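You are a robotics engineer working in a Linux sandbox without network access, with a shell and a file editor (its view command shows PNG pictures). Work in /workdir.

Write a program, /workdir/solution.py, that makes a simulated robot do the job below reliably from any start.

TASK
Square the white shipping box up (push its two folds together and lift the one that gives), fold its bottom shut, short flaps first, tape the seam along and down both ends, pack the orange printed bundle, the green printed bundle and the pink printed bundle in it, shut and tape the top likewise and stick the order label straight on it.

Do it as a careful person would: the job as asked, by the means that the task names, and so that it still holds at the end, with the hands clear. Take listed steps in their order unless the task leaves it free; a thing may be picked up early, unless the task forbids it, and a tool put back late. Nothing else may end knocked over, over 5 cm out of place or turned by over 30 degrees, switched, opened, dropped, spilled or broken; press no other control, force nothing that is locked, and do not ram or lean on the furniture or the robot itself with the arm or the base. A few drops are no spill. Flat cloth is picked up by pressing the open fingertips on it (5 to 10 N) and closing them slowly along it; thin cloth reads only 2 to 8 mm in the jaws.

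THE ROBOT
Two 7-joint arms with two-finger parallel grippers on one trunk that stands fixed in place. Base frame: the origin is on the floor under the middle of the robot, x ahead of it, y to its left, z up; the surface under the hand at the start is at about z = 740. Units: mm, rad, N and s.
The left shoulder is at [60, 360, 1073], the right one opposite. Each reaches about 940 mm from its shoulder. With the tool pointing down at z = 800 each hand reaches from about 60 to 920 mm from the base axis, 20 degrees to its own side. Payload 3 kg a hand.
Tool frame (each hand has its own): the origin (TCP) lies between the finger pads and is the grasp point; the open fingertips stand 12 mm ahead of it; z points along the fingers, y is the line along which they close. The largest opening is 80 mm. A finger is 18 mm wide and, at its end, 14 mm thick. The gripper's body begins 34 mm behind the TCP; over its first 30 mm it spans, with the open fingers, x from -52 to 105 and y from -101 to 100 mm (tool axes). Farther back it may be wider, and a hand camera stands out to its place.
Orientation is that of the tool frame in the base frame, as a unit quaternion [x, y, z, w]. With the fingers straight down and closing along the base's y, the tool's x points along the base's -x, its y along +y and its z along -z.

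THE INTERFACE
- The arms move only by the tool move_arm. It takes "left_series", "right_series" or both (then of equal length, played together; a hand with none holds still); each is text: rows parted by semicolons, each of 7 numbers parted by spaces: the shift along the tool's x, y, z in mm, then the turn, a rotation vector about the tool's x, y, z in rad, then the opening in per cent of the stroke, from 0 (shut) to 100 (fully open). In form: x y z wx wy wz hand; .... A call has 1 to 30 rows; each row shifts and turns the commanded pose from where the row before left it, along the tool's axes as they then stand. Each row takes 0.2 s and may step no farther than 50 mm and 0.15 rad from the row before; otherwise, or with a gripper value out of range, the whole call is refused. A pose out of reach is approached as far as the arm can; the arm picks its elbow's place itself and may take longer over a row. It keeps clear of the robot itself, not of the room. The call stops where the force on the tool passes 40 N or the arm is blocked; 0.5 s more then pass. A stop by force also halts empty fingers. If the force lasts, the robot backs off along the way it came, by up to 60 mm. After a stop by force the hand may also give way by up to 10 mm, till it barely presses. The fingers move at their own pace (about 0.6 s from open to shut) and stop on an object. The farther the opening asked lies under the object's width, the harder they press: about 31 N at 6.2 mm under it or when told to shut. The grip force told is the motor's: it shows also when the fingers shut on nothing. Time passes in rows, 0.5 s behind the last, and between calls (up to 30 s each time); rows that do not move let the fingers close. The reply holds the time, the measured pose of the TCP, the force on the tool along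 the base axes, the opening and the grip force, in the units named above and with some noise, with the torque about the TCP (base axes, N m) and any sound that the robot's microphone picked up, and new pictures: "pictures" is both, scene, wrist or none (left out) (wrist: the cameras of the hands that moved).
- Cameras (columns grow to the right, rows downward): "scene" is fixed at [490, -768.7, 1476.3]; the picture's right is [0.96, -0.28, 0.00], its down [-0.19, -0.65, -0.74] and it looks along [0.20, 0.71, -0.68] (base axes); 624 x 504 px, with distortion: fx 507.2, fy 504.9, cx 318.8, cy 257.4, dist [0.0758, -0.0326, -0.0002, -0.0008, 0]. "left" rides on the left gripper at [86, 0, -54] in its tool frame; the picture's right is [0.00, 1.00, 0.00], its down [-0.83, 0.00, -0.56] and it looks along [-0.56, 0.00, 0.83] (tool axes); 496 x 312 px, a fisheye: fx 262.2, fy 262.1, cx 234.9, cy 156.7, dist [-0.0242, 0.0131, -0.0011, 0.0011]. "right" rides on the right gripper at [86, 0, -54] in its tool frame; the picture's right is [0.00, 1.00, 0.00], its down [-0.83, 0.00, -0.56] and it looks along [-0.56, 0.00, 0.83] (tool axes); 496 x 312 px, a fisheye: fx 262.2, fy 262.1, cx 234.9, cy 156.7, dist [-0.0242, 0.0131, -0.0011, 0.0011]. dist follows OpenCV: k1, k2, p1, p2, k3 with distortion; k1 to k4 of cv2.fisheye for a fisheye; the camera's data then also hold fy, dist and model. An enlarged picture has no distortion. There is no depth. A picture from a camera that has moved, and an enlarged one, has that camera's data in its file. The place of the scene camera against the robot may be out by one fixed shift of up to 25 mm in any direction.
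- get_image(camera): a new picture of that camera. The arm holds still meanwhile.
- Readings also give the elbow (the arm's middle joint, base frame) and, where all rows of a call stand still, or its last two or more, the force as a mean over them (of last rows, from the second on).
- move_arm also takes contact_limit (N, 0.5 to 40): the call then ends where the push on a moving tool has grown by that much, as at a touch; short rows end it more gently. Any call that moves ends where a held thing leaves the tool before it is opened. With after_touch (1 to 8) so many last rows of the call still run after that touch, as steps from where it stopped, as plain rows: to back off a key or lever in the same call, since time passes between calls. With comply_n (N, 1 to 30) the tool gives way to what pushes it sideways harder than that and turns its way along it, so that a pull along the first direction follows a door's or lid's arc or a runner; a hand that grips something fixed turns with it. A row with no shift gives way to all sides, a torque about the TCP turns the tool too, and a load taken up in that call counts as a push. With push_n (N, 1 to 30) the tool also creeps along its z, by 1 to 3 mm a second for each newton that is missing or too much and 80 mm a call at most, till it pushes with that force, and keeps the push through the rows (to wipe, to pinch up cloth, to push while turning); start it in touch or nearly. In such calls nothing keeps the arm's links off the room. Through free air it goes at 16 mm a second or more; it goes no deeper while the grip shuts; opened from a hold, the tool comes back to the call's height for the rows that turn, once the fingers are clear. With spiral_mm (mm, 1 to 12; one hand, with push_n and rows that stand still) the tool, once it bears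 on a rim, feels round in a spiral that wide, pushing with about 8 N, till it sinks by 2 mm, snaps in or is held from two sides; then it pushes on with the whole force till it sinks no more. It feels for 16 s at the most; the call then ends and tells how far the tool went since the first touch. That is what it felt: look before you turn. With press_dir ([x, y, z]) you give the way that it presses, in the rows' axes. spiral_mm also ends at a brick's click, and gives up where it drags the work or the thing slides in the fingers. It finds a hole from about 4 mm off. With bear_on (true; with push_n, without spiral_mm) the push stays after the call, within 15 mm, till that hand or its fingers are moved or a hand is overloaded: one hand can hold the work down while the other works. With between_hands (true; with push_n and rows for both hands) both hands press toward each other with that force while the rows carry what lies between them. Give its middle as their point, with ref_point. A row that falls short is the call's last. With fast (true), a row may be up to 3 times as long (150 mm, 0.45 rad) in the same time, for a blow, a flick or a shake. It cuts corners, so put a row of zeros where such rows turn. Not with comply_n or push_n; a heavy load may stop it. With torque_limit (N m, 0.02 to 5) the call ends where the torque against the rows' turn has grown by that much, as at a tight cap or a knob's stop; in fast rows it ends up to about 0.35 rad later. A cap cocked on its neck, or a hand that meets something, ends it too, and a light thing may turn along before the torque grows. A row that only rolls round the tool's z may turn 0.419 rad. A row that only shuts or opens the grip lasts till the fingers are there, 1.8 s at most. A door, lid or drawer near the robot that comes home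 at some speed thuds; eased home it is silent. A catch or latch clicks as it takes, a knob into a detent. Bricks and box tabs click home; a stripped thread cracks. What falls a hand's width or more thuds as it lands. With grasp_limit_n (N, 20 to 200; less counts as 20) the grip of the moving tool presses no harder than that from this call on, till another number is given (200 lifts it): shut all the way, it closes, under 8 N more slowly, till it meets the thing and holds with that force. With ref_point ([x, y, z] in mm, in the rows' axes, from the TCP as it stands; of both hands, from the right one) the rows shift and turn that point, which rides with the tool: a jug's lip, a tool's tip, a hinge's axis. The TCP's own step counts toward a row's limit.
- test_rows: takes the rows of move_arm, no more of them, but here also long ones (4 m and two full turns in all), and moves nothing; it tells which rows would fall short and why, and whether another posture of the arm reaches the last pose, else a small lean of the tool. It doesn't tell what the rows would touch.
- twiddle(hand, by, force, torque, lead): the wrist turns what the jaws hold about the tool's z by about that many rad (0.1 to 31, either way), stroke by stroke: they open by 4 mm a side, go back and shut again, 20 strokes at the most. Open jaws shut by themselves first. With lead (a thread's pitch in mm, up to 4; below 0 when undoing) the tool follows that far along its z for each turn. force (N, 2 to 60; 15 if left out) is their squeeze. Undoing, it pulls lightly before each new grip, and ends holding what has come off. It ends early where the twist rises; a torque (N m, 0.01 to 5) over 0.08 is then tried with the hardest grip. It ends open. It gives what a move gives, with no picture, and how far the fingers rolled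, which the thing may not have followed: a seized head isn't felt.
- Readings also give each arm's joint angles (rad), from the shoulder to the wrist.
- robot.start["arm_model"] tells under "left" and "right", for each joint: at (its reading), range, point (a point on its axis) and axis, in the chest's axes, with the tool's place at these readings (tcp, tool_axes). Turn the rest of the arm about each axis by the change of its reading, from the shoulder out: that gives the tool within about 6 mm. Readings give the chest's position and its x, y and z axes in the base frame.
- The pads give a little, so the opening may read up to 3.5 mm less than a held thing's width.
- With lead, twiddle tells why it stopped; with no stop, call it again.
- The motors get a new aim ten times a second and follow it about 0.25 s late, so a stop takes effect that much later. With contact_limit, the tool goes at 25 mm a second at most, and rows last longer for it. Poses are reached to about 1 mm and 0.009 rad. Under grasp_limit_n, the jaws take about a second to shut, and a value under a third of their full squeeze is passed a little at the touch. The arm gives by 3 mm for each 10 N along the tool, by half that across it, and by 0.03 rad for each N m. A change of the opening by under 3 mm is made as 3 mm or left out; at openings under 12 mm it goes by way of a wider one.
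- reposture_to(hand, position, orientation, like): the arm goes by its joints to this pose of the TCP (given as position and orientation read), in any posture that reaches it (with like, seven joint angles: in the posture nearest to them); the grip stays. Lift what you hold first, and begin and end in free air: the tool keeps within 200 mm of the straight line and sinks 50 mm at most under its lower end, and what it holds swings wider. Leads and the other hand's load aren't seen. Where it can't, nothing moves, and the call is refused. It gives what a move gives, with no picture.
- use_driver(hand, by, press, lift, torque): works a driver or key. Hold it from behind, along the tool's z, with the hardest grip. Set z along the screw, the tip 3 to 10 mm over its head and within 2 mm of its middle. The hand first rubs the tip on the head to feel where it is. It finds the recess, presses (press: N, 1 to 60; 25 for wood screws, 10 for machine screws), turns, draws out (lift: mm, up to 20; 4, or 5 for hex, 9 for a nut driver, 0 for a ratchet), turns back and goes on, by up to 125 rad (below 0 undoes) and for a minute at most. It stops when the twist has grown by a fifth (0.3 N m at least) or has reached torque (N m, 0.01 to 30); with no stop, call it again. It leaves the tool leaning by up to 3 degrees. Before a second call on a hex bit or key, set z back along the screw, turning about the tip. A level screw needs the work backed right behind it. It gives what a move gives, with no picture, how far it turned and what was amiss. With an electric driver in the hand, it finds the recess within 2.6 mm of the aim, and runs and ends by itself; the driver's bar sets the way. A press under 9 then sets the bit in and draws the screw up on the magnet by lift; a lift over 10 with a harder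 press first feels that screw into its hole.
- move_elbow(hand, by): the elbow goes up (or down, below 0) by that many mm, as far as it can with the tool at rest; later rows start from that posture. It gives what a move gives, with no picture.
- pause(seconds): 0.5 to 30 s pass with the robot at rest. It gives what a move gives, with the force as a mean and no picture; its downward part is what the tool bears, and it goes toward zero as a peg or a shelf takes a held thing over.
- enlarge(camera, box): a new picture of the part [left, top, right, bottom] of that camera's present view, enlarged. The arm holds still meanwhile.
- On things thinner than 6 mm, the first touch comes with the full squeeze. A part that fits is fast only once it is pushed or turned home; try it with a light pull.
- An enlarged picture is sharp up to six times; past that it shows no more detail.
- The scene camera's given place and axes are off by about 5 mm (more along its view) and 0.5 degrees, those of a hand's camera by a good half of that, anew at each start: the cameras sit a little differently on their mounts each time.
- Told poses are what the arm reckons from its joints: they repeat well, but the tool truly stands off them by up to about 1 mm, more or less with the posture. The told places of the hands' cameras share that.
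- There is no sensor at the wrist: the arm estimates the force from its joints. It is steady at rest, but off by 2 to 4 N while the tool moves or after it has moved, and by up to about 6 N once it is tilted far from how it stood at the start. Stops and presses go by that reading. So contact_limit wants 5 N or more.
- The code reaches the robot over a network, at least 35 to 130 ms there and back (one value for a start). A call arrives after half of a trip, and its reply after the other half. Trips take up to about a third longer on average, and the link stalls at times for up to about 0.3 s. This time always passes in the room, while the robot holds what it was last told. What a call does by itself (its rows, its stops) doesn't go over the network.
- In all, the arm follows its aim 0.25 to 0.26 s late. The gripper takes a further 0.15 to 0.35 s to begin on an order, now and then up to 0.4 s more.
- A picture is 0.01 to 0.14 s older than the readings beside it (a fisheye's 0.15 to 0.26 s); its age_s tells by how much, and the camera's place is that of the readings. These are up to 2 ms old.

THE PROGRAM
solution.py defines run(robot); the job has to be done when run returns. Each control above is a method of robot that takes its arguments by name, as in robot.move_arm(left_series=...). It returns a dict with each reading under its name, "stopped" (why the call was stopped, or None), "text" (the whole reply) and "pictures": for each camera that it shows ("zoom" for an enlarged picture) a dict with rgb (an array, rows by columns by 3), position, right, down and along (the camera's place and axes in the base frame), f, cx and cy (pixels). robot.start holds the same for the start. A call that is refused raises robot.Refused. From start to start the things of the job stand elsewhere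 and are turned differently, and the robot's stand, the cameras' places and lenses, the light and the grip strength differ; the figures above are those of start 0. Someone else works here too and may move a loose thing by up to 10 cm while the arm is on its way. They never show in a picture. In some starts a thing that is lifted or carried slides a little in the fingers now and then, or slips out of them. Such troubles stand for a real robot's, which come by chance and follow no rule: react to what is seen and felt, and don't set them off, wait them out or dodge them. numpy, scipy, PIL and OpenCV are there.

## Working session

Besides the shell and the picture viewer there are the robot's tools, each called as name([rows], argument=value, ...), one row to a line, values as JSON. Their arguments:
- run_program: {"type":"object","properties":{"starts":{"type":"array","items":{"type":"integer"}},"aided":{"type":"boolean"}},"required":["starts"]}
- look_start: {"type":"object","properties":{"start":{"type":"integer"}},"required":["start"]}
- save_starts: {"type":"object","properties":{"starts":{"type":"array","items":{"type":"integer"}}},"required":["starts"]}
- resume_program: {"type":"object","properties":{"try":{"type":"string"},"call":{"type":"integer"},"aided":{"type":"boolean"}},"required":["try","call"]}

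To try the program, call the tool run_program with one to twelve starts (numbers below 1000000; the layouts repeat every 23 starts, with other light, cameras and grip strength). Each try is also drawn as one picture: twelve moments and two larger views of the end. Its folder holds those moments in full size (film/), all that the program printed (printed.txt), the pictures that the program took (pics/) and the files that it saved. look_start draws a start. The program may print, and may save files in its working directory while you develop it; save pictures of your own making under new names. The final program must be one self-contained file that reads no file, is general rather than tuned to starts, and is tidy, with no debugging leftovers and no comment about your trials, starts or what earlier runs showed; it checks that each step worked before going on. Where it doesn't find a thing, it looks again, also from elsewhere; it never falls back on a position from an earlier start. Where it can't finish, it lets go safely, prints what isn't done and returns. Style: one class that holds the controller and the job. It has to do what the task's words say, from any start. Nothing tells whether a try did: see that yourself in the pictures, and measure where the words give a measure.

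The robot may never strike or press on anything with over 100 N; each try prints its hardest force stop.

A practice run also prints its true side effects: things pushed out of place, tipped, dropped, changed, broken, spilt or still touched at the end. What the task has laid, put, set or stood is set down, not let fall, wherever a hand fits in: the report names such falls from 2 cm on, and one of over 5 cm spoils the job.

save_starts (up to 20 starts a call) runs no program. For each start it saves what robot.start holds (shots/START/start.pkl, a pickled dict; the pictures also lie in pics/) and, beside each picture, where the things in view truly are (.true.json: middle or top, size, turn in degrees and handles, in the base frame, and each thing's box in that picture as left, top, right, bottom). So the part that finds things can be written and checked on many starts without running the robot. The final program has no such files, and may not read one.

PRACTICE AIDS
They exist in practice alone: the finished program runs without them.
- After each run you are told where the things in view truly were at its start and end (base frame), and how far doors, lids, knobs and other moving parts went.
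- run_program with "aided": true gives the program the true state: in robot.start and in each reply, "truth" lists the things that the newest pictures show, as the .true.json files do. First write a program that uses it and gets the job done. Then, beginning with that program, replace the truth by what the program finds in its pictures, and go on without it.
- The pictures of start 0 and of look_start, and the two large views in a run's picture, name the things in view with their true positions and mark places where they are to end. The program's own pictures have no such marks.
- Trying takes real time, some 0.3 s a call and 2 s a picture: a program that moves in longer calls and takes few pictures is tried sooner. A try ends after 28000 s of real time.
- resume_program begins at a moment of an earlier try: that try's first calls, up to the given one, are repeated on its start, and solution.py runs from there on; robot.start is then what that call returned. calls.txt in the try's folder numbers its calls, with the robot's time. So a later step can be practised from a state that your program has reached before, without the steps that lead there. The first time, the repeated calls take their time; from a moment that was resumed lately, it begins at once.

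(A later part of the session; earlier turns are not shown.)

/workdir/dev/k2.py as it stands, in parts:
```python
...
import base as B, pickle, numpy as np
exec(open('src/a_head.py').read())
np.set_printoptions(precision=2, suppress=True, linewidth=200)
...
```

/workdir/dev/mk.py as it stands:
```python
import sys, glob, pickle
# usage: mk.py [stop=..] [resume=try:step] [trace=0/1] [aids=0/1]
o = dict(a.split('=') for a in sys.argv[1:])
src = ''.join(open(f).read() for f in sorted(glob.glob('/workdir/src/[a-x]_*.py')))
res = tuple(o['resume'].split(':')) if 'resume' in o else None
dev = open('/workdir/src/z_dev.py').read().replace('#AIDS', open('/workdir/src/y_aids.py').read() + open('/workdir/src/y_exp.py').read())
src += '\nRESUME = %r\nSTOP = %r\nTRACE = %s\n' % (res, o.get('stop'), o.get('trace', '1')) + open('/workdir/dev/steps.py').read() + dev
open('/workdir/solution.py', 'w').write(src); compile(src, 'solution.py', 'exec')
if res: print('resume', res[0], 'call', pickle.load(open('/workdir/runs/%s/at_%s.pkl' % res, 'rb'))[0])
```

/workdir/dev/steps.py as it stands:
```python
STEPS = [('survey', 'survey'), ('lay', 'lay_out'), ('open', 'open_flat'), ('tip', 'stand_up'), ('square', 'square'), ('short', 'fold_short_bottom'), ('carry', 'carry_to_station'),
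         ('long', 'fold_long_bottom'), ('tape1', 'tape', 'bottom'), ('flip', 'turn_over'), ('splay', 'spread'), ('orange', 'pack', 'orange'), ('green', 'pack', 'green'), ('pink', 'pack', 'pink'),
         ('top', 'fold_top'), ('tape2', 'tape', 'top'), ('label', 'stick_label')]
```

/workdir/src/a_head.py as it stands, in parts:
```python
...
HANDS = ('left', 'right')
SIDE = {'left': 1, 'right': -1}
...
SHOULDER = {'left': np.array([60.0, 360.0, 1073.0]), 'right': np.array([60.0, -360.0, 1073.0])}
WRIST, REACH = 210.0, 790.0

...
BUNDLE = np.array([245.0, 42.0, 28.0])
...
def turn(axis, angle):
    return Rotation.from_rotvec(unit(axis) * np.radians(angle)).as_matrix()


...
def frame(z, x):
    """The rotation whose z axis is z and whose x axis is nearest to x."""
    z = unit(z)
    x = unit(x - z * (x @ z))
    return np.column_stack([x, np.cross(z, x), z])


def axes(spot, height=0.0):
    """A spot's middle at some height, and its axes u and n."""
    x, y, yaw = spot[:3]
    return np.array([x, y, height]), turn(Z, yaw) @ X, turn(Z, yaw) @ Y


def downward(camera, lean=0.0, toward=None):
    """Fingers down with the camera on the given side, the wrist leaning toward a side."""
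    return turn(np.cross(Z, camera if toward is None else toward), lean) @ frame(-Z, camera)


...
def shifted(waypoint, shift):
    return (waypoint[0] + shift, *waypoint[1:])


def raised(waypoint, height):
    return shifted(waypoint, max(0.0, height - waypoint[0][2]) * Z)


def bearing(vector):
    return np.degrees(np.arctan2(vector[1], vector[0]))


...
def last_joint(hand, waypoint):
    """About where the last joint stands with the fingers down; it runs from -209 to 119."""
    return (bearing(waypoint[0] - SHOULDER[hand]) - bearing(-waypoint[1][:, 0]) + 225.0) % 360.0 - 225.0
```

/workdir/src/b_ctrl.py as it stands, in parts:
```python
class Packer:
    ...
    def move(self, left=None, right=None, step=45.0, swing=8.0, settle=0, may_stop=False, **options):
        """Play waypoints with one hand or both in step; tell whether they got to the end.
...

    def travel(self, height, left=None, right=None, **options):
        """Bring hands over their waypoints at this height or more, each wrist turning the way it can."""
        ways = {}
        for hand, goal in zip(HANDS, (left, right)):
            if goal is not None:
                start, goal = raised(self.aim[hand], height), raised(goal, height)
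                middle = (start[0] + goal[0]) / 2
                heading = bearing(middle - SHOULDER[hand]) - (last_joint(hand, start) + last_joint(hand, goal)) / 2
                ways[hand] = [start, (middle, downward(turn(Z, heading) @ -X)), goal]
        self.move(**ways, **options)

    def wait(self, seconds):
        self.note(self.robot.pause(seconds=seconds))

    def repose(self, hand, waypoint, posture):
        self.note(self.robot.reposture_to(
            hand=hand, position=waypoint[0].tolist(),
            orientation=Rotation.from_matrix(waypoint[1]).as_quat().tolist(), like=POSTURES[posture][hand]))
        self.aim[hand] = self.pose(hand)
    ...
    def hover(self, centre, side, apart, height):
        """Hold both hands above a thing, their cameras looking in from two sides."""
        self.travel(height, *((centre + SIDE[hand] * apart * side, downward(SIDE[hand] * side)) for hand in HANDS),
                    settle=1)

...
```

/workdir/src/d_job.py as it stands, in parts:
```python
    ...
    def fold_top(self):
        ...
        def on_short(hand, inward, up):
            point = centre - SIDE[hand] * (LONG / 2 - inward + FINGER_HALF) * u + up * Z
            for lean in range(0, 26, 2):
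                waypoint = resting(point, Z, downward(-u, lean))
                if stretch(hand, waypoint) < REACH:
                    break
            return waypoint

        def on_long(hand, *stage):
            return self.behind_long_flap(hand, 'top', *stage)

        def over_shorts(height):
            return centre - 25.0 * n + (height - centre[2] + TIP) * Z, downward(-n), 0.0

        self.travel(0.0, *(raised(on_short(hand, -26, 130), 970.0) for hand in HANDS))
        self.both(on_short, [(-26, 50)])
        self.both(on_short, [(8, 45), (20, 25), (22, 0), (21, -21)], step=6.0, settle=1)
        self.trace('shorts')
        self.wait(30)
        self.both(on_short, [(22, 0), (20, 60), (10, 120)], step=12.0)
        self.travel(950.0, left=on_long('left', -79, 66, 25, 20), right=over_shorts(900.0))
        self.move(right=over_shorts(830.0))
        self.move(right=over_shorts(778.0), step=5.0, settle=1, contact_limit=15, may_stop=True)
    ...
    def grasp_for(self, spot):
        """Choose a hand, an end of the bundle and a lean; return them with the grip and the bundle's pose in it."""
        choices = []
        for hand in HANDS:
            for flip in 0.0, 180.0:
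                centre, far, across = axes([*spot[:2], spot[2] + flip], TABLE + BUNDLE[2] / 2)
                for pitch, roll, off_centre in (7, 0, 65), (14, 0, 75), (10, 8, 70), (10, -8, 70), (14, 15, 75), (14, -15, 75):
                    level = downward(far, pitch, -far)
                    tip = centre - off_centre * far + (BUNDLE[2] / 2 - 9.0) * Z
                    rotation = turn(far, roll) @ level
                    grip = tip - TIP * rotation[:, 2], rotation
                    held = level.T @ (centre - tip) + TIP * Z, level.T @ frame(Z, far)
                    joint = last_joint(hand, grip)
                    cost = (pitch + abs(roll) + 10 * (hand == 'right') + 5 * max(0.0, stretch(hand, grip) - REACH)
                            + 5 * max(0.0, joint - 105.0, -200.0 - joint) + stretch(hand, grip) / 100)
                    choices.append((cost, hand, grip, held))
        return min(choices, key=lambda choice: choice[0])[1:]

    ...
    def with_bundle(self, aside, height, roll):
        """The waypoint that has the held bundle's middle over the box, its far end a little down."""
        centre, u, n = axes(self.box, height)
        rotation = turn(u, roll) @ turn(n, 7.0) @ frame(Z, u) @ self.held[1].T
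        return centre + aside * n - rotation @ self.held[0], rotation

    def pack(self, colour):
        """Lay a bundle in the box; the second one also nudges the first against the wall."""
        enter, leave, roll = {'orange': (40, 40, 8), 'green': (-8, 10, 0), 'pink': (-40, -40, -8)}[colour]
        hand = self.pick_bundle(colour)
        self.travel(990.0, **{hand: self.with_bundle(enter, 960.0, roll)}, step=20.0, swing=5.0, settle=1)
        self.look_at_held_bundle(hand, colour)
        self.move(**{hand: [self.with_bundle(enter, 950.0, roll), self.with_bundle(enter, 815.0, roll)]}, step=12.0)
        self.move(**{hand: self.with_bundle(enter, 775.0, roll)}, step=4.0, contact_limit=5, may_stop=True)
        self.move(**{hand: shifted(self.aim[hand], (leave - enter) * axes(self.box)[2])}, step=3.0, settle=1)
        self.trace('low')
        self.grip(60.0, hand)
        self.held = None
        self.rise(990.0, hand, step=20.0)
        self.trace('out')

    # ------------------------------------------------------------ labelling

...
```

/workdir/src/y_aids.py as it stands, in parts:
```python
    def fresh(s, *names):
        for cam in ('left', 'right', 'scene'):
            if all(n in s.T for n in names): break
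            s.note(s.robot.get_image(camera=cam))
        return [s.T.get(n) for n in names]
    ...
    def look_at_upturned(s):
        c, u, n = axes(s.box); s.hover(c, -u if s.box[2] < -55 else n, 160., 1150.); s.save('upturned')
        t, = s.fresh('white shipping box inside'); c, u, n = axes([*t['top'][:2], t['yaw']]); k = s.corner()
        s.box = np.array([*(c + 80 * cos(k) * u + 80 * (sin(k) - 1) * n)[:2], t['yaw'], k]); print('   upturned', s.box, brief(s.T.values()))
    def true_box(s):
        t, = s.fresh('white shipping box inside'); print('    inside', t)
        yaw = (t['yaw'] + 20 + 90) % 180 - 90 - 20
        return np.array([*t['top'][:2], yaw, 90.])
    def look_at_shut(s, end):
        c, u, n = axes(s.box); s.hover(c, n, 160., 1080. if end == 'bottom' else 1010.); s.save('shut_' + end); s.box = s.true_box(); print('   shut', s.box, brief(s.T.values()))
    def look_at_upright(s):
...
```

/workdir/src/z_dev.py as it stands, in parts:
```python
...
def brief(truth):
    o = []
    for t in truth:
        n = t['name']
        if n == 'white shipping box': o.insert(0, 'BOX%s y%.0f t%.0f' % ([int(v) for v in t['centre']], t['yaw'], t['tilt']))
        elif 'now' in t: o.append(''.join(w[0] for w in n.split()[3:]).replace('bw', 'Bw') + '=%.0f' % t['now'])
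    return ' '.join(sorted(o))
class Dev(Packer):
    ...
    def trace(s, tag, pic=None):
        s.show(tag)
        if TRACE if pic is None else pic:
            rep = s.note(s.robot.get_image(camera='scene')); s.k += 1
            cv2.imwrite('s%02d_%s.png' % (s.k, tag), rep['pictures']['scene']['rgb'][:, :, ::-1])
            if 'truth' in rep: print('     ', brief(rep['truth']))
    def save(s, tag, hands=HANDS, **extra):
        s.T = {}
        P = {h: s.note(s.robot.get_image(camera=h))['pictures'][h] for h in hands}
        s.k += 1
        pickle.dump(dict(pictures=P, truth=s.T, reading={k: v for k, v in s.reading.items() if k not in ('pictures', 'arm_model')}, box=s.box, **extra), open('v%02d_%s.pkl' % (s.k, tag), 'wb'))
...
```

resume_program(try="051_start0", call=104, aided=true)

```text
start 0: the program crashed; ended at 471 s after 68 calls; force stops 0; side effects: none; picture: runs/054_start0/film.png
truly, at the start (base frame, mm): white shipping box middle [703.0, 70.0, 742.0], turned -90.0 degrees; orange printed bundle middle [728.0, 265.0, 754.0], turned 1.0 degrees; white shipping box inside top [663.0, 70.0, 823.0], turned -90.0 degrees; green printed bundle middle [734.0, 340.0, 754.0], turned -1.0 degrees; pink printed bundle middle [692.0, 502.0, 754.0], turned 147.0 degrees; order label middle [773.0, -465.0, 815.0], turned -90.0 degrees; white shipping box right bottom flap middle [621.0, -145.0, 745.0], turned to -0.0 degrees (shut 90.0, open 0.0); white shipping box right wall middle [703.0, -145.0, 745.0], turned to 2.0 degrees (shut 90.0, open 0.0); red tape gun middle [742.0, -326.0, 769.0], turned 2.0 degrees; white shipping box back bottom flap middle [617.0, -90.0, 751.0], turned to 0.0 degrees (shut 90.0, open 0.0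); white shipping box back wall middle [703.0, -90.0, 751.0], turned to 178.0 degrees (shut 90.0, open 0.0); white shipping box right top flap middle [785.0, -145.0, 745.0], turned to -0.0 degrees (shut 90.0, open 0.0); white shipping box back top flap middle [789.0, -90.0, 751.0], turned to 0.0 degrees (shut 90.0, open 0.0); white shipping box left bottom flap middle [621.0, 125.0, 748.0], turned to 0.0 degrees (shut 90.0, open 0.0); label feeder middle [799.0, -465.0, 777.0], turned -90.0 degrees; white shipping box left wall middle [703.0, 125.0, 748.0], turned to 2.0 degrees (shut 90.0, open 0.0)
truly, at the end (base frame, mm): white shipping box middle [636.0, -134.0, 787.0], turned 161.0 degrees; orange printed bundle middle [728.0, 265.0, 754.0], turned 1.0 degrees; green printed bundle middle [734.0, 340.0, 754.0], turned -1.0 degrees; pink printed bundle middle [692.0, 502.0, 754.0], turned 147.0 degrees; order label middle [773.0, -465.0, 815.0], turned -90.0 degrees; white shipping box back top flap middle [687.0, 20.0, 874.0], turned to 1.3 degrees (shut 90.0, open 0.0); white shipping box front top flap middle [636.0, -133.0, 874.0], turned to 1.0 degrees (shut 90.0, open 0.0); white shipping box right top flap middle [532.0, -12.0, 870.0], turned to -0.0 degrees (shut 90.0, open 0.0); white shipping box back wall middle [688.0, 21.0, 787.0], turned to 90.6 degrees (shut 90.0, open 0.0); white shipping box left top flap middle [791.0, -101.0, 870.0], turned to 0.0 degrees (shut 90.0, open 0.0); white shipping box back bottom flap middle [675.0, -17.0, 742.0], turned to 90.3 degrees (shut 90.0, open 0.0); white shipping box front bottom flap middle [649.0, -96.0, 742.0], turned to 90.3 degrees (shut 90.0, open 0.0); white shipping box right wall middle [532.0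, -12.0, 787.0], turned to 89.4 degrees (shut 90.0, open 0.0); white shipping box left wall middle [791.0, -101.0, 787.0], turned to 89.4 degrees (shut 90.0, open 0.0); red tape gun middle [744.0, -329.0, 769.0], turned 1.0 degrees; white shipping box right bottom flap middle [571.0, -25.0, 746.0], turned to 90.3 degrees (shut 90.0, open 0.0)
truly, parts that move: white shipping box right bottom flap turns from 90 (shut) to 0 (open) degrees: -0 at the start, -0 to 92.6 on the way, 90.3 at the end; white shipping box right wall turns from 90 (shut) to 0 (open) degrees: 2 at the start, 2 to 89.5 on the way, 89.4 at the end; white shipping box back bottom flap turns from 90 (shut) to 0 (open) degrees: 0 at the start, 0 to 90.4 on the way, 90.3 at the end; white shipping box back wall turns from 90 (shut) to 0 (open) degrees: 178 at the start, 90.5 to 178 on the way, 90.6 at the end; white shipping box right top flap turns from 90 (shut) to 0 (open) degrees: -0 at the start, -0 to -0 on the way, -0 at the end; white shipping box back top flap turns from 90 (shut) to 0 (open) degrees: 0 at the start, 0 to 1.3 on the way, 1.3 at the end; white shipping box left bottom flap turns from 90 (shut) to 0 (open) degrees: 0 at the start, 0 to 92 on the way, 90.4 at the end; white shipping box left wall turns from 90 (shut) to 0 (open) degrees: 2 at the start, 2 to 89.5 on the way, 89.4 at the end
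== tape1 call 104 {'left': (0.25, 'j7', 101), 'right': (1.01, 'j4', 93)}
   gun [ 649. -347.    2.]
at gun #109 t=311 L[551 -19 929] f[ 0.1 1.6 10.4] w48 R[ 704 -344 768] f[ 1. -0.1 0.3] w56
   gun in hand [ 1.9 -0.  -0.8] [95.9 16.9 -1.7]
   far wall 2.7159983682049926 -22
wall #118 t=336 L[550 -19 929] f[-2.4 3.1 11. ] w48 R[ 885 -138 1008] f[ 2.8 -2. -8.1] w22
wall top rip #119 t=339 L[550 -20 929] f[-1.4 2.5 10.5] w48 R[ 888 -138 1060] f[-1.7 -1.7 -8.8] w22
   top 11.200000000000003 10.3
middle #127 t=357 L[551 -20 928] f[0.2 1.8 9.6] w48 R[ 691 -66 1106] f[-0.8 -0.9 1.3] w22
rehold #129 t=366 L[738 -17 929] f[-1.7 1.3 5. ] w32 R[ 691 -66 1106] f[-1.2 -0.4 0.6] w22
edge #131 t=374 L[738 -17 929] f[-2. 1.5 5.6] w32 R[ 433 28 1075] f[-2.1 -0.5 -1.2] w22
   near wall -1.8502300735191
down #134 t=384 L[739 -18 929] f[1.5 0.1 4.5] w32 R[403 40 987] f[-6.4 -0.1 -6.9] w22
   cut at 40
== flip call 147 {'left': (0.25, 'j7', 105), 'right': (0.04, 'j5', 134)}
    inside {'name': 'white shipping box inside', 'top': [659.0, -56.0, 906.0], 'size': [258.0, 148.0], 'yaw': -19.0}
   shut [659. -56. -19.  90.] BOX[633, -134, 866] y-19 t90 Bw=91 bbf=90 btf=1 fbf=90 ftf=1 lbf=92 ltf=0 lw=89 rbf=92 rw=89
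squeezed #156 t=442 L[693 38 849] f[ 0.5 11.3 -3.7] w60 R[ 630 -148 849] f[ -6.5 -11.6 -2.2] w60
over #161 t=458 L[694 38 802] f[ 2.5 11.2 1.7] w60 R[ 630 -149 801] f[-4.6 -9.2 1.5] w60
== splay call 166 {'left': (0.75, 'j2', 162), 'right': (0.51, 'j4', 154)}
    inside None
Traceback (most recent call last):
  File "solution.py", line 888, in run
    try: getattr(p, fn)(*args)
         ~~~~~~~~~~~~~~^^^^^^^
  File "solution.py", line 643, in spread
    self.look_at_upright()
    ~~~~~~~~~~~~~~~~~~~~^^
  File "solution.py", line 852, in look_at_upright
    c, u, n = axes(s.box); s.hover(c, n, 160., 1060.); s.save('upright'); s.box = s.true_box(); print('   upright', s.box, brief(s.T.values()))
                                                                                  ~~~~~~~~~~^^
  File "solution.py", line 847, in true_box
    yaw = (t['yaw'] + 20 + 90) % 180 - 90 - 20
           ~^^^^^^^
TypeError: 'NoneType' object is not subscriptable
```

```bash
cd /workdir; cat > dev/pk.py <<'E'
import sys, pickle, cv2, numpy as np, glob
# usage: pk.py out cols pkl...
ims=[]
for f in sys.argv[3:]:
    f,*hs=f.split(':')
    for g in sorted(glob.glob(f)):
        d=pickle.load(open(g,'rb'))
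        for h,c in d['pictures'].items():
            if hs and h not in hs: continue
            im=np.ascontiguousarray(c['rgb'][:,:,::-1]); cv2.putText(im,g.split('/')[-2][:3]+' '+g.split('/')[-1][:-4]+' '+h,(3,13),0,0.45,(0,255,255),1); ims.append(im)
k=int(sys.argv[2]); ims+=[np.zeros_like(ims[0])]*(-len(ims)%k)
cv2.imwrite(sys.argv[1],np.vstack([np.hstack(ims[i:i+k]) for i in range(0,len(ims),k)]))
E
python3 dev/pk.py /tmp/m.png 3 'runs/054_start0/v*.pkl'; python3 - <<'E'
p='/workdir/src/y_aids.py'; s=open(p).read()
a=s.index("    def true_box"); b=s.index("    def look_at_shut")
s=s[:a]+'''    def true_box(s):
        t, = s.fresh('white shipping box'); c, u, n = axes([*t['centre'][:2], t['yaw']])
        yaw = (t['yaw'] + 20 + 90) % 180 - 90 - 20; c, u, n = axes([*t['centre'][:2], yaw])
        return np.array([*(c + 81.7 * n * np.sign((axes(s.box)[0] - c) @ n))[:2], yaw, 90.])
'''+s[b:]
open(p,'w').write(s)
E
python3 dev/mk.py resume=054_start0:splay trace=0
```

```text
resume 054_start0 call 166
```

View /tmp/m.png

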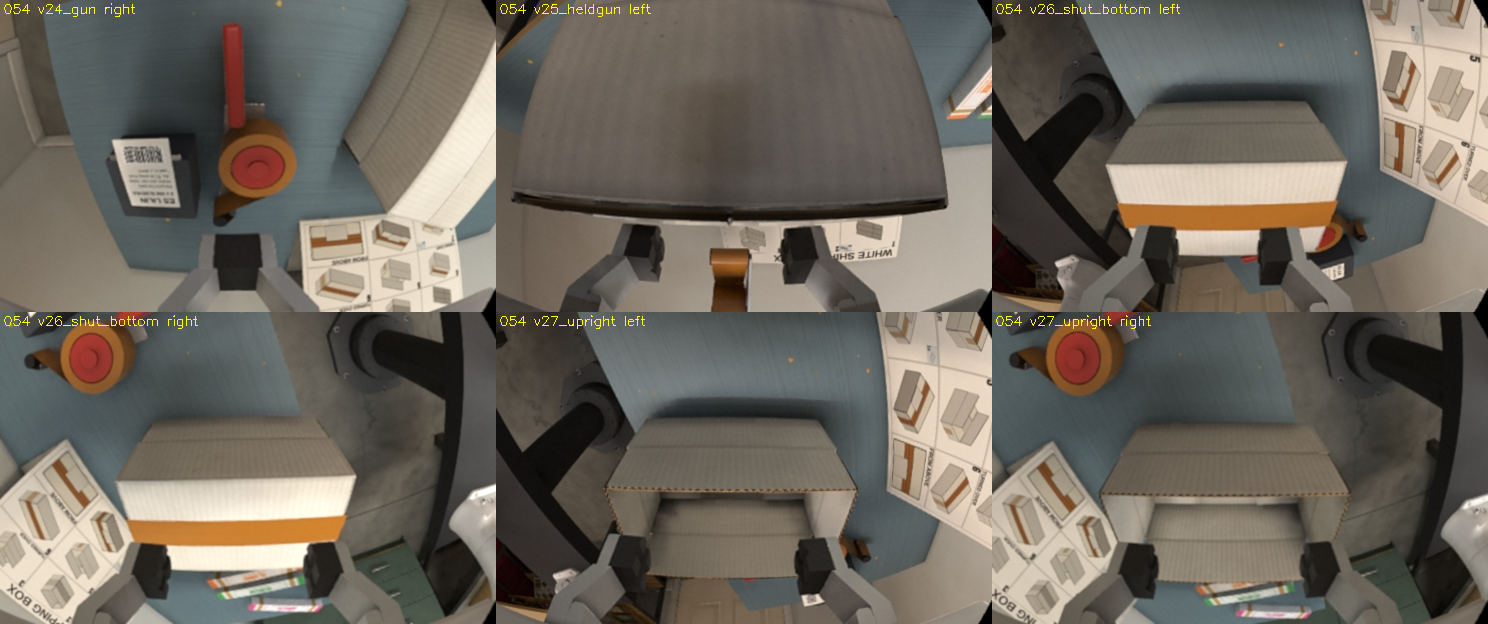

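resume_program(try="054_start0", call=166, aided=true)

```text
start 0: the program ran to its end; ended at 494 s after 11 calls; force stops 0; side effects: none; picture: runs/055_start0/film.png
truly, at the start (base frame, mm): white shipping box middle [703.0, 70.0, 742.0], turned -90.0 degrees; orange printed bundle middle [728.0, 265.0, 754.0], turned 1.0 degrees; white shipping box inside top [663.0, 70.0, 823.0], turned -90.0 degrees; green printed bundle middle [734.0, 340.0, 754.0], turned -1.0 degrees; pink printed bundle middle [692.0, 502.0, 754.0], turned 147.0 degrees; order label middle [773.0, -465.0, 815.0], turned -90.0 degrees; white shipping box right bottom flap middle [621.0, -145.0, 745.0], turned to -0.0 degrees (shut 90.0, open 0.0); white shipping box right wall middle [703.0, -145.0, 745.0], turned to 2.0 degrees (shut 90.0, open 0.0); red tape gun middle [742.0, -326.0, 769.0], turned 2.0 degrees; white shipping box back bottom flap middle [617.0, -90.0, 751.0], turned to 0.0 degrees (shut 90.0, open 0.0); white shipping box back wall middle [703.0, -90.0, 751.0], turned to 178.0 degrees (shut 90.0, open 0.0); white shipping box right top flap middle [785.0, -145.0, 745.0], turned to -0.0 degrees (shut 90.0, open 0.0); white shipping box back top flap middle [789.0, -90.0, 751.0], turned to 0.0 degrees (shut 90.0, open 0.0); white shipping box left bottom flap middle [621.0, 125.0, 748.0], turned to 0.0 degrees (shut 90.0, open 0.0); label feeder middle [799.0, -465.0, 777.0], turned -90.0 degrees; white shipping box left wall middle [703.0, 125.0, 748.0], turned to 2.0 degrees (shut 90.0, open 0.0)
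truly, at the end (base frame, mm): white shipping box middle [633.0, -133.0, 787.0], turned 161.0 degrees; orange printed bundle middle [728.0, 265.0, 754.0], turned 1.0 degrees; white shipping box inside top [660.0, -56.0, 748.0], turned 161.0 degrees; green printed bundle middle [734.0, 340.0, 754.0], turned -1.0 degrees; pink printed bundle middle [692.0, 502.0, 754.0], turned 147.0 degrees; order label middle [773.0, -465.0, 815.0], turned -90.0 degrees; white shipping box front top flap middle [620.0, -171.0, 840.0], turned to -79.5 degrees (shut 90.0, open 0.0); white shipping box left top flap middle [789.0, -101.0, 870.0], turned to 0.0 degrees (shut 90.0, open 0.0); white shipping box right top flap middle [530.0, -11.0, 870.0], turned to -0.0 degrees (shut 90.0, open 0.0); white shipping box back top flap middle [699.0, 59.0, 841.0], turned to -78.6 degrees (shut 90.0, open 0.0); white shipping box front bottom flap middle [647.0, -95.0, 742.0], turned to 90.3 degrees (shut 90.0, open 0.0); white shipping box left wall middle [789.0, -101.0, 787.0], turned to 89.4 degrees (shut 90.0, open 0.0); white shipping box right wall middle [531.0, -11.0, 787.0], turned to 89.4 degrees (shut 90.0, open 0.0); white shipping box left bottom flap middle [750.0, -88.0, 746.0], turned to 90.0 degrees (shut 90.0, open 0.0); white shipping box right bottom flap middle [569.0, -24.0, 746.0], turned to 90.0 degrees (shut 90.0, open 0.0); white shipping box back wall middle [686.0, 22.0, 787.0], turned to 90.6 degrees (shut 90.0, open 0.0)
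truly, parts that move: white shipping box right bottom flap turns from 90 (shut) to 0 (open) degrees: -0 at the start, -0 to 92.6 on the way, 90 at the end; white shipping box right wall turns from 90 (shut) to 0 (open) degrees: 2 at the start, 2 to 89.5 on the way, 89.4 at the end; white shipping box back bottom flap turns from 90 (shut) to 0 (open) degrees: 0 at the start, 0 to 90.4 on the way, 90.2 at the end; white shipping box back wall turns from 90 (shut) to 0 (open) degrees: 178 at the start, 90.5 to 178 on the way, 90.6 at the end; white shipping box right top flap turns from 90 (shut) to 0 (open) degrees: -0 at the start, -0 to -0 on the way, -0 at the end; white shipping box back top flap turns from 90 (shut) to 0 (open) degrees: 0 at the start, -147.5 to 0.9 on the way, -78.6 at the end; white shipping box left bottom flap turns from 90 (shut) to 0 (open) degrees: 0 at the start, 0 to 92 on the way, 90 at the end; white shipping box left wall turns from 90 (shut) to 0 (open) degrees: 2 at the start, 2 to 89.5 on the way, 89.4 at the end
== splay call 166 {'left': (0.75, 'j2', 162), 'right': (0.51, 'j4', 154)}
   upright [662.6 -56.8 -19.   90. ] BOX[636, -134, 787] y161 t90 Bw=91 bbf=90 btf=1 fbf=90 ftf=1 ltf=0 lw=89 rbf=90 rtf=-0 rw=89
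spread #172 t=481 L[699 49 816] f[1.4 5. 7.2] w0 R[ 628 -162 815] f[-1.6 -5.7 6.9] w0
== orange call 173 {'left': (0.9, 'j2', 172), 'right': (0.98, 'j4', 173)}
    orange [728. 265.   1.]
  !! call 176 None ['left hand out of reach, approached as far as the arm can: row 22 (row 22: joint 7 at its end (1 is at the shoulder); short by 1.0 mm and 0.105 rad)']
FAILED a pose is out of reach [('pack', 697), ('pick_bundle', 678), ('travel', 212), ('move', 181)]
failed #176 t=494 L[663 262 966] f[-1. 0.6 0.2] w56 R[ 616 -190 974] f[ 0.2 -1. 0.7] w0
      BOX[633, -133, 787] y161 t90 Bw=91 btf=-79 fbf=90 ftf=-80 lbf=90 ltf=0 lw=89 rbf=90 rtf=-0 rw=89
[[1.333, 1.513, -1.74, 1.915, 1.518, 1.653, 2.075], [0.227, 0.211, 0.073, 2.058, -0.019, 0.874, -0.93]]
```

```bash
cd /workdir; python3 - <<'E'
p='src/a_head.py'; s=open(p).read()
s=s.replace("    return (bearing(waypoint[0] - SHOULDER[hand]) - bearing(-waypoint[1][:, 0]) + 225.0) % 360.0 - 225.0",
"    angle = bearing(-waypoint[1][:, 0]) - bearing(waypoint[0] - SHOULDER[hand])\n    return (SIDE[hand] * angle + 225.0) % 360.0 - 225.0")
open(p,'w').write(s)
p='src/b_ctrl.py'; s=open(p).read()
s=s.replace("""                heading = bearing(middle - SHOULDER[hand]) - (last_joint(hand, start) + last_joint(hand, goal)) / 2
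""","""                joint = (last_joint(hand, start) + last_joint(hand, goal)) / 2
                heading = bearing(middle - SHOULDER[hand]) + SIDE[hand] * joint
""")
open(p,'w').write(s)
p='src/y_aids.py'; s=open(p).read()
s=s.replace("s.hover(c, n, 160., 1080. if end == 'bottom' else 1010.)","s.hover(c, n, 85., 1100. if end == 'bottom' else 1020.)").replace("s.hover(c, n, 160., 1060.)","s.hover(c, n, 85., 1090.)")
s=s.replace("s.hover(c, -u if s.box[2] < -55 else n, 160., 1150.)","s.hover(c, -u if s.box[2] < -55 else n, 130. if s.box[2] < -55 else 85., 1170.)")
open(p,'w').write(s)
E
python3 dev/mk.py resume=055_start0:orange trace=0
```

```text
resume 055_start0 call 173
```

resume_program(try="055_start0", call=173, aided=true)

```text
start 0: the program ran to its end; ended at 501 s after 8 calls; force stops 0; side effects: none; picture: runs/056_start0/film.png
truly, at the start (base frame, mm): white shipping box middle [703.0, 70.0, 742.0], turned -90.0 degrees; orange printed bundle middle [728.0, 265.0, 754.0], turned 1.0 degrees; white shipping box inside top [663.0, 70.0, 823.0], turned -90.0 degrees; green printed bundle middle [734.0, 340.0, 754.0], turned -1.0 degrees; pink printed bundle middle [692.0, 502.0, 754.0], turned 147.0 degrees; order label middle [773.0, -465.0, 815.0], turned -90.0 degrees; white shipping box right bottom flap middle [621.0, -145.0, 745.0], turned to -0.0 degrees (shut 90.0, open 0.0); white shipping box right wall middle [703.0, -145.0, 745.0], turned to 2.0 degrees (shut 90.0, open 0.0); red tape gun middle [742.0, -326.0, 769.0], turned 2.0 degrees; white shipping box back bottom flap middle [617.0, -90.0, 751.0], turned to 0.0 degrees (shut 90.0, open 0.0); white shipping box back wall middle [703.0, -90.0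, 751.0], turned to 178.0 degrees (shut 90.0, open 0.0); white shipping box right top flap middle [785.0, -145.0, 745.0], turned to -0.0 degrees (shut 90.0, open 0.0); white shipping box back top flap middle [789.0, -90.0, 751.0], turned to 0.0 degrees (shut 90.0, open 0.0); white shipping box left bottom flap middle [621.0, 125.0, 748.0], turned to 0.0 degrees (shut 90.0, open 0.0); label feeder middle [799.0, -465.0, 777.0], turned -90.0 degrees; white shipping box left wall middle [703.0, 125.0, 748.0], turned to 2.0 degrees (shut 90.0, open 0.0)
truly, at the end (base frame, mm): white shipping box middle [633.0, -133.0, 787.0], turned 161.0 degrees; orange printed bundle middle [723.0, 264.0, 754.0], turned 0.0 degrees; white shipping box inside top [660.0, -56.0, 748.0], turned 161.0 degrees; green printed bundle middle [734.0, 340.0, 754.0], turned -1.0 degrees; pink printed bundle middle [692.0, 502.0, 754.0], turned 147.0 degrees; order label middle [773.0, -465.0, 815.0], turned -90.0 degrees; white shipping box front top flap middle [620.0, -171.0, 840.0], turned to -79.5 degrees (shut 90.0, open 0.0); white shipping box back top flap middle [699.0, 59.0, 841.0], turned to -78.6 degrees (shut 90.0, open 0.0); white shipping box left top flap middle [789.0, -101.0, 870.0], turned to 0.0 degrees (shut 90.0, open 0.0); white shipping box right top flap middle [530.0, -11.0, 870.0], turned to -0.0 degrees (shut 90.0, open 0.0); white shipping box back wall middle [686.0, 22.0, 787.0], turned to 90.6 degrees (shut 90.0, open 0.0); white shipping box front bottom flap middle [647.0, -95.0, 742.0], turned to 90.3 degrees (shut 90.0, open 0.0); white shipping box left wall middle [789.0, -101.0, 787.0], turned to 89.4 degrees (shut 90.0, open 0.0); white shipping box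 right wall middle [531.0, -11.0, 787.0], turned to 89.4 degrees (shut 90.0, open 0.0); white shipping box left bottom flap middle [750.0, -88.0, 746.0], turned to 90.0 degrees (shut 90.0, open 0.0); white shipping box back bottom flap middle [673.0, -17.0, 742.0], turned to 90.2 degrees (shut 90.0, open 0.0)
truly, parts that move: white shipping box right bottom flap turns from 90 (shut) to 0 (open) degrees: -0 at the start, -0 to 90.3 on the way, 90 at the end; white shipping box right wall turns from 90 (shut) to 0 (open) degrees: 2 at the start, 2 to 89.4 on the way, 89.4 at the end; white shipping box back bottom flap turns from 90 (shut) to 0 (open) degrees: 0 at the start, 0 to 90.3 on the way, 90.2 at the end; white shipping box back wall turns from 90 (shut) to 0 (open) degrees: 178 at the start, 90.6 to 178 on the way, 90.6 at the end; white shipping box right top flap turns from 90 (shut) to 0 (open) degrees: -0 at the start, -0 to -0 on the way, -0 at the end; white shipping box back top flap turns from 90 (shut) to 0 (open) degrees: 0 at the start, -147.5 to 0.9 on the way, -78.6 at the end; white shipping box left bottom flap turns from 90 (shut) to 0 (open) degrees: 0 at the start, 0 to 90.4 on the way, 90 at the end; white shipping box left wall turns from 90 (shut) to 0 (open) degrees: 2 at the start, 2 to 89.4 on the way, 89.4 at the end
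== orange call 173 {'left': (0.9, 'j2', 172), 'right': (0.98, 'j4', 173)}
    orange [728. 265.   1.]
gripped #179 t=499 L[660 264 771] f[-1.2 1. 0.7] w42 R[ 616 -190 974] f[ 0.8 -1.4 0.9] w0
  !! call 180 stopped in row 4 (left hand): the held thing left the tool; the commanded pose is now the measured one []
FAILED stopped in row 4 (left hand): the held thing left the tool; the commanded pose is now the measured one [('pack', 699), ('pick_bundle', 686), ('move', 182)]
failed #180 t=501 L[659 263 800] f[-1.4 -0.1 -0.5] w11 R[ 616 -190 974] f[ 0.7 -1.3 1.1] w0
      BOX[633, -133, 787] y161 t90 Bw=91 bbf=90 btf=-79 fbf=90 ftf=-80 lbf=90 ltf=0 lw=89 rtf=-0 rw=89
[[-0.024, 0.581, 0.169, 2.068, -0.288, 0.393, -2.754], [0.227, 0.211, 0.073, 2.058, -0.019, 0.874, -0.93]]
```

```bash
cd /workdir; python3 - <<'E'
p='src/d_job.py'; s=open(p).read()
s=s.replace("(7, 0, 65), (14, 0, 75), (10, 8, 70), (10, -8, 70), (14, 15, 75), (14, -15, 75):","(8, 0, 45), (15, 0, 60), (10, 8, 50), (10, -8, 50), (15, 15, 60), (15, -15, 60):")
s=s.replace("(BUNDLE[2] / 2 - 9.0) * Z","(BUNDLE[2] / 2 - 16.0) * Z").replace("turn(n, 7.0) @ frame(Z, u)","turn(n, 9.0) @ frame(Z, u)")
s=s.replace("        self.trace('out')\n","        self.trace('out')\n        self.look_into_box(hand)\n")
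open(p,'w').write(s)
p='src/y_aids.py'; s=open(p).read()
s+='''    def look_into_box(s, hand):
        s.save('inbox'); c, u, n = axes(s.box)
        print('    ', [(t['name'][:5], round((t['centre'] - c) @ u), round((t['centre'] - c) @ n), t['centre'][2], t['yaw'], t['tilt']) for t in s.T.values() if 'bundle' in t['name']], brief(s.T.values()))
'''
open(p,'w').write(s)
E
python3 dev/mk.py resume=055_start0:orange trace=0
```

```text
resume 055_start0 call 173
```

resume_program(try="055_start0", call=173, aided=true)

```text
start 0: the program ran to its end; ended at 599 s after 57 calls; force stops 1, the hardest at 52 N; side effects: none; picture: runs/057_start0/film.png
truly, at the start (base frame, mm): white shipping box middle [703.0, 70.0, 742.0], turned -90.0 degrees; orange printed bundle middle [728.0, 265.0, 754.0], turned 1.0 degrees; white shipping box inside top [663.0, 70.0, 823.0], turned -90.0 degrees; green printed bundle middle [734.0, 340.0, 754.0], turned -1.0 degrees; pink printed bundle middle [692.0, 502.0, 754.0], turned 147.0 degrees; order label middle [773.0, -465.0, 815.0], turned -90.0 degrees; white shipping box right bottom flap middle [621.0, -145.0, 745.0], turned to -0.0 degrees (shut 90.0, open 0.0); white shipping box right wall middle [703.0, -145.0, 745.0], turned to 2.0 degrees (shut 90.0, open 0.0); red tape gun middle [742.0, -326.0, 769.0], turned 2.0 degrees; white shipping box back bottom flap middle [617.0, -90.0, 751.0], turned to 0.0 degrees (shut 90.0, open 0.0); white shipping box back wall middle [703.0, -90.0, 751.0], turned to 178.0 degrees (shut 90.0, open 0.0); white shipping box right top flap middle [785.0, -145.0, 745.0], turned to -0.0 degrees (shut 90.0, open 0.0); white shipping box back top flap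 middle [789.0, -90.0, 751.0], turned to 0.0 degrees (shut 90.0, open 0.0); white shipping box left bottom flap middle [621.0, 125.0, 748.0], turned to 0.0 degrees (shut 90.0, open 0.0); label feeder middle [799.0, -465.0, 777.0], turned -90.0 degrees; white shipping box left wall middle [703.0, 125.0, 748.0], turned to 2.0 degrees (shut 90.0, open 0.0)
truly, at the end (base frame, mm): white shipping box middle [631.0, -124.0, 787.0], turned 159.0 degrees; orange printed bundle middle [676.0, -3.0, 761.0], turned -21.0 degrees; white shipping box inside top [660.0, -47.0, 748.0], turned 159.0 degrees; green printed bundle middle [660.0, -42.0, 761.0], turned -21.0 degrees; pink printed bundle middle [646.0, -84.0, 761.0], turned -21.0 degrees; order label middle [773.0, -465.0, 815.0], turned -90.0 degrees; white shipping box right top flap middle [532.0, 2.0, 870.0], turned to -0.0 degrees (shut 90.0, open 0.0); white shipping box front top flap middle [616.0, -161.0, 840.0], turned to -79.4 degrees (shut 90.0, open 0.0); white shipping box left top flap middle [787.0, -96.0, 870.0], turned to 0.0 degrees (shut 90.0, open 0.0); white shipping box back top flap middle [703.0, 67.0, 841.0], turned to -78.5 degrees (shut 90.0, open 0.0); white shipping box right wall middle [532.0, 2.0, 787.0], turned to 89.4 degrees (shut 90.0, open 0.0); white shipping box back wall middle [688.0, 30.0, 787.0], turned to 90.6 degrees (shut 90.0, open 0.0); white shipping box left wall middle [787.0, -96.0, 787.0], turned to 89.4 degrees (shut 90.0, open 0.0); white shipping box right bottom flap middle [570.0, -12.0, 746.0], turned to 89.9 degrees (shut 90.0, open 0.0); white shipping box front bottom flap middle [645.0, -86.0, 742.0], turned to 90.2 degrees (shut 90.0, open 0.0); white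 shipping box back bottom flap middle [674.0, -8.0, 742.0], turned to 90.1 degrees (shut 90.0, open 0.0)
truly, parts that move: white shipping box right bottom flap turns from 90 (shut) to 0 (open) degrees: -0 at the start, -0 to 90 on the way, 89.9 at the end; white shipping box right wall turns from 90 (shut) to 0 (open) degrees: 2 at the start, 2 to 89.4 on the way, 89.4 at the end; white shipping box back bottom flap turns from 90 (shut) to 0 (open) degrees: 0 at the start, 0 to 90.2 on the way, 90.1 at the end; white shipping box back wall turns from 90 (shut) to 0 (open) degrees: 178 at the start, 90.6 to 178 on the way, 90.6 at the end; white shipping box right top flap turns from 90 (shut) to 0 (open) degrees: -0 at the start, -0 to -0 on the way, -0 at the end; white shipping box back top flap turns from 90 (shut) to 0 (open) degrees: 0 at the start, -80.4 to 0 on the way, -78.5 at the end; white shipping box left bottom flap turns from 90 (shut) to 0 (open) degrees: 0 at the start, 0 to 90 on the way, 89.9 at the end; white shipping box left wall turns from 90 (shut) to 0 (open) degrees: 2 at the start, 2 to 89.4 on the way, 89.4 at the end
 t=514 L[626 -7 795] f[-2.2 0.1 0.6] w42 R[ 616 -190 974] f[-0.3 -1.4 -0.1] w0
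out #189 t=519 L[628 -7 989] f[ 0.5 0.7 -1.4] w48 R[ 616 -190 974] f[-0.4 -1.3 -0.1] w0
     [('orang', -1, 38, 761.0, -17.0, 0), ('green', -58, 398, 754.0, -1.0, 0), ('pink ', -151, 538, 754.0, 147.0, 0)] BOX[633, -131, 787] y160 t90 Bw=91 bbf=90 btf=-79 fbf=90 ftf=-79 ltf=0 lw=89 rbf=90 rtf=-0 rw=89
== green call 191 {'left': (0.78, 'j7', 181), 'right': (0.98, 'j4', 174)}
    green [734. 340.  -1.]
gripped #197 t=536 L[687 341 762] f[0.1 0.9 0.4] w42 R[ 616 -190 974] f[ 0.6 -0.8 0.4] w0
   in hand [45.3 -0.3 14.4] [44.8 -0.  16.3] 9
low #205 t=553 L[620 -30 804] f[-0.9 -1.9 1.1] w42 R[ 616 -190 974] f[ 0.9 -0.4 0.9] w0
out #207 t=557 L[619 -31 990] f[ 0.1 -0.1 -0.9] w48 R[ 617 -190 974] f[ 0.8 -0.5 0.9] w0
     [('orang', -4, 51, 761.0, -20.0, 0), ('green', -5, 8, 761.0, -20.0, 0), ('pink ', -161, 533, 754.0, 147.0, 0)] BOX[631, -122, 787] y159 t90 Bw=91 bbf=90 btf=-78 fbf=90 ftf=-79 ltf=0 lw=89 rbf=90 rtf=-0 rw=89
== pink call 209 {'left': (0.59, 'j7', 199), 'right': (0.98, 'j4', 192)}
    pink [692. 502. 147.]
gripped #215 t=571 L[732 476 767] f[-0.4 -0.2 1.1] w42 R[ 616 -190 974] f[ 1.4 -0.4 -0.1] w0
   in hand [45.4  0.3 19.2] [44.8  0.  16.3] 12
low #224 t=592 L[606 -63 796] f[-0.5 0.7 -2. ] w42 R[ 617 -190 974] f[ 1.4 -1.2 -0.7] w0
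out #226 t=596 L[607 -65 990] f[-1. 0.7 -1.9] w48 R[ 617 -190 974] f[ 2. -2.1 -0.7] w0
     [('orang', -1, 46, 761.0, -21.0, 0), ('green', -2, 3, 761.0, -21.0, 0), ('pink ', 0, -41, 761.0, -21.0, 0)] BOX[631, -124, 787] y159 t90 Bw=91 bbf=90 btf=-78 fbf=90 ftf=-79 ltf=0 lw=89 rbf=90 rtf=-0 rw=89
== top call 228 {'left': (0.77, 'j2', 225), 'right': (0.97, 'j4', 219)}
  !! call 229 stopped in row 8 (right hand): the force on the tool passed its limit at 52 N (the readings are from after the stop) (hand on the other arm); the commanded pose is now the measured one []
FAILED stopped in row 8 (right hand): the force on the tool passed its limit at 52 N (the readings are from after the stop) (hand on the other arm); the commanded pose is now the measured one [('fold_top', 440), ('look_at_upright', 855), ('hover', 233), ('travel', 214), ('move', 182)]
failed #229 t=599 L[ 615 -50 1094] f[-0.4 1.7 -1.1] w48 R[ 629 -181 1090] f[ 1.9 -1.1 -0.7] w8
      BOX[631, -124, 787] y159 t90 Bw=91 bbf=90 btf=-78 fbf=90 ftf=-79 ltf=0 lw=89 rbf=90 rtf=-0 rw=89
[[-0.147, 0.616, 1.037, 1.477, -0.525, 1.271, -2.264], [0.22, 0.173, 0.082, 1.784, 0.019, 1.253, -0.888]]
```

```bash
cd /workdir; python3 - <<'E'
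p='src/b_ctrl.py'; s=open(p).read()
a=s.index("    def travel("); b=s.index("    def wait(")
s=s[:a]+'''    def travel(self, height, left=None, right=None, **options):
        """Bring hands over their waypoints at this height or more; they swivel well apart, each the way it can."""
        goals = {hand: raised(goal, height) for hand, goal in zip(HANDS, (left, right)) if goal is not None}
        starts = {hand: raised(self.aim[hand], height) if hand in goals else self.aim[hand] for hand in HANDS}
        joints = {hand: (last_joint(hand, starts[hand]), last_joint(hand, goal)) for hand, goal in goals.items()}
        ways = {hand: [starts[hand]] for hand in goals}
        if max(abs(first - last) for first, last in joints.values()) > 25.0:
            for part in 0.0, 0.5, 1.0:
                places = {hand: start[0] + part * (goals.get(hand, start)[0] - start[0]) for hand, start in starts.items()}
                gap = places['left'] - places['right']
                lack = max(0.0, np.sqrt(max(0.0, APART ** 2 - gap[0] ** 2)) - gap[1]) / len(goals)
                for hand, goal in goals.items():
                    heading = bearing(places[hand] - SHOULDER[hand]) + SIDE[hand] * np.mean(joints[hand])
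                    rotation = {0.0: starts[hand][1], 0.5: downward(turn(Z, heading) @ -X), 1.0: goal[1]}[part]
                    ways[hand].append((places[hand] + SIDE[hand] * lack * Y, rotation))
        self.move(**{hand: way + [goals[hand]] for hand, way in ways.items()}, **options)

'''+s[b:]
open(p,'w').write(s)
p='src/a_head.py'; s=open(p).read()
s=s.replace("WRIST, REACH = 210.0, 790.0","WRIST, REACH, APART = 210.0, 790.0, 270.0")
open(p,'w').write(s)
p='src/d_job.py'; s=open(p).read()
s=s.replace("""        self.move(**{hand: shifted(self.aim[hand], (leave - enter) * axes(self.box)[2])}, step=3.0, settle=1)
""","""        if leave != enter:
            self.move(**{hand: [shifted(self.aim[hand], 3.0 * Z + aside * axes(self.box)[2]) for aside in (0, leave - enter)]},
                      step=3.0, settle=1)
""").replace("'green': (-8, 10, 0)","'green': (-8, 8, 0)")
s=s.replace("self.travel(0.0, *(raised(on_short(hand, -26, 130), 970.0) for hand in HANDS))","self.travel(970.0, *(on_short(hand, -26, 130) for hand in HANDS))")
open(p,'w').write(s)
E
python3 dev/mk.py resume=057_start0:top trace=1
```

```text
resume 057_start0 call 228
```

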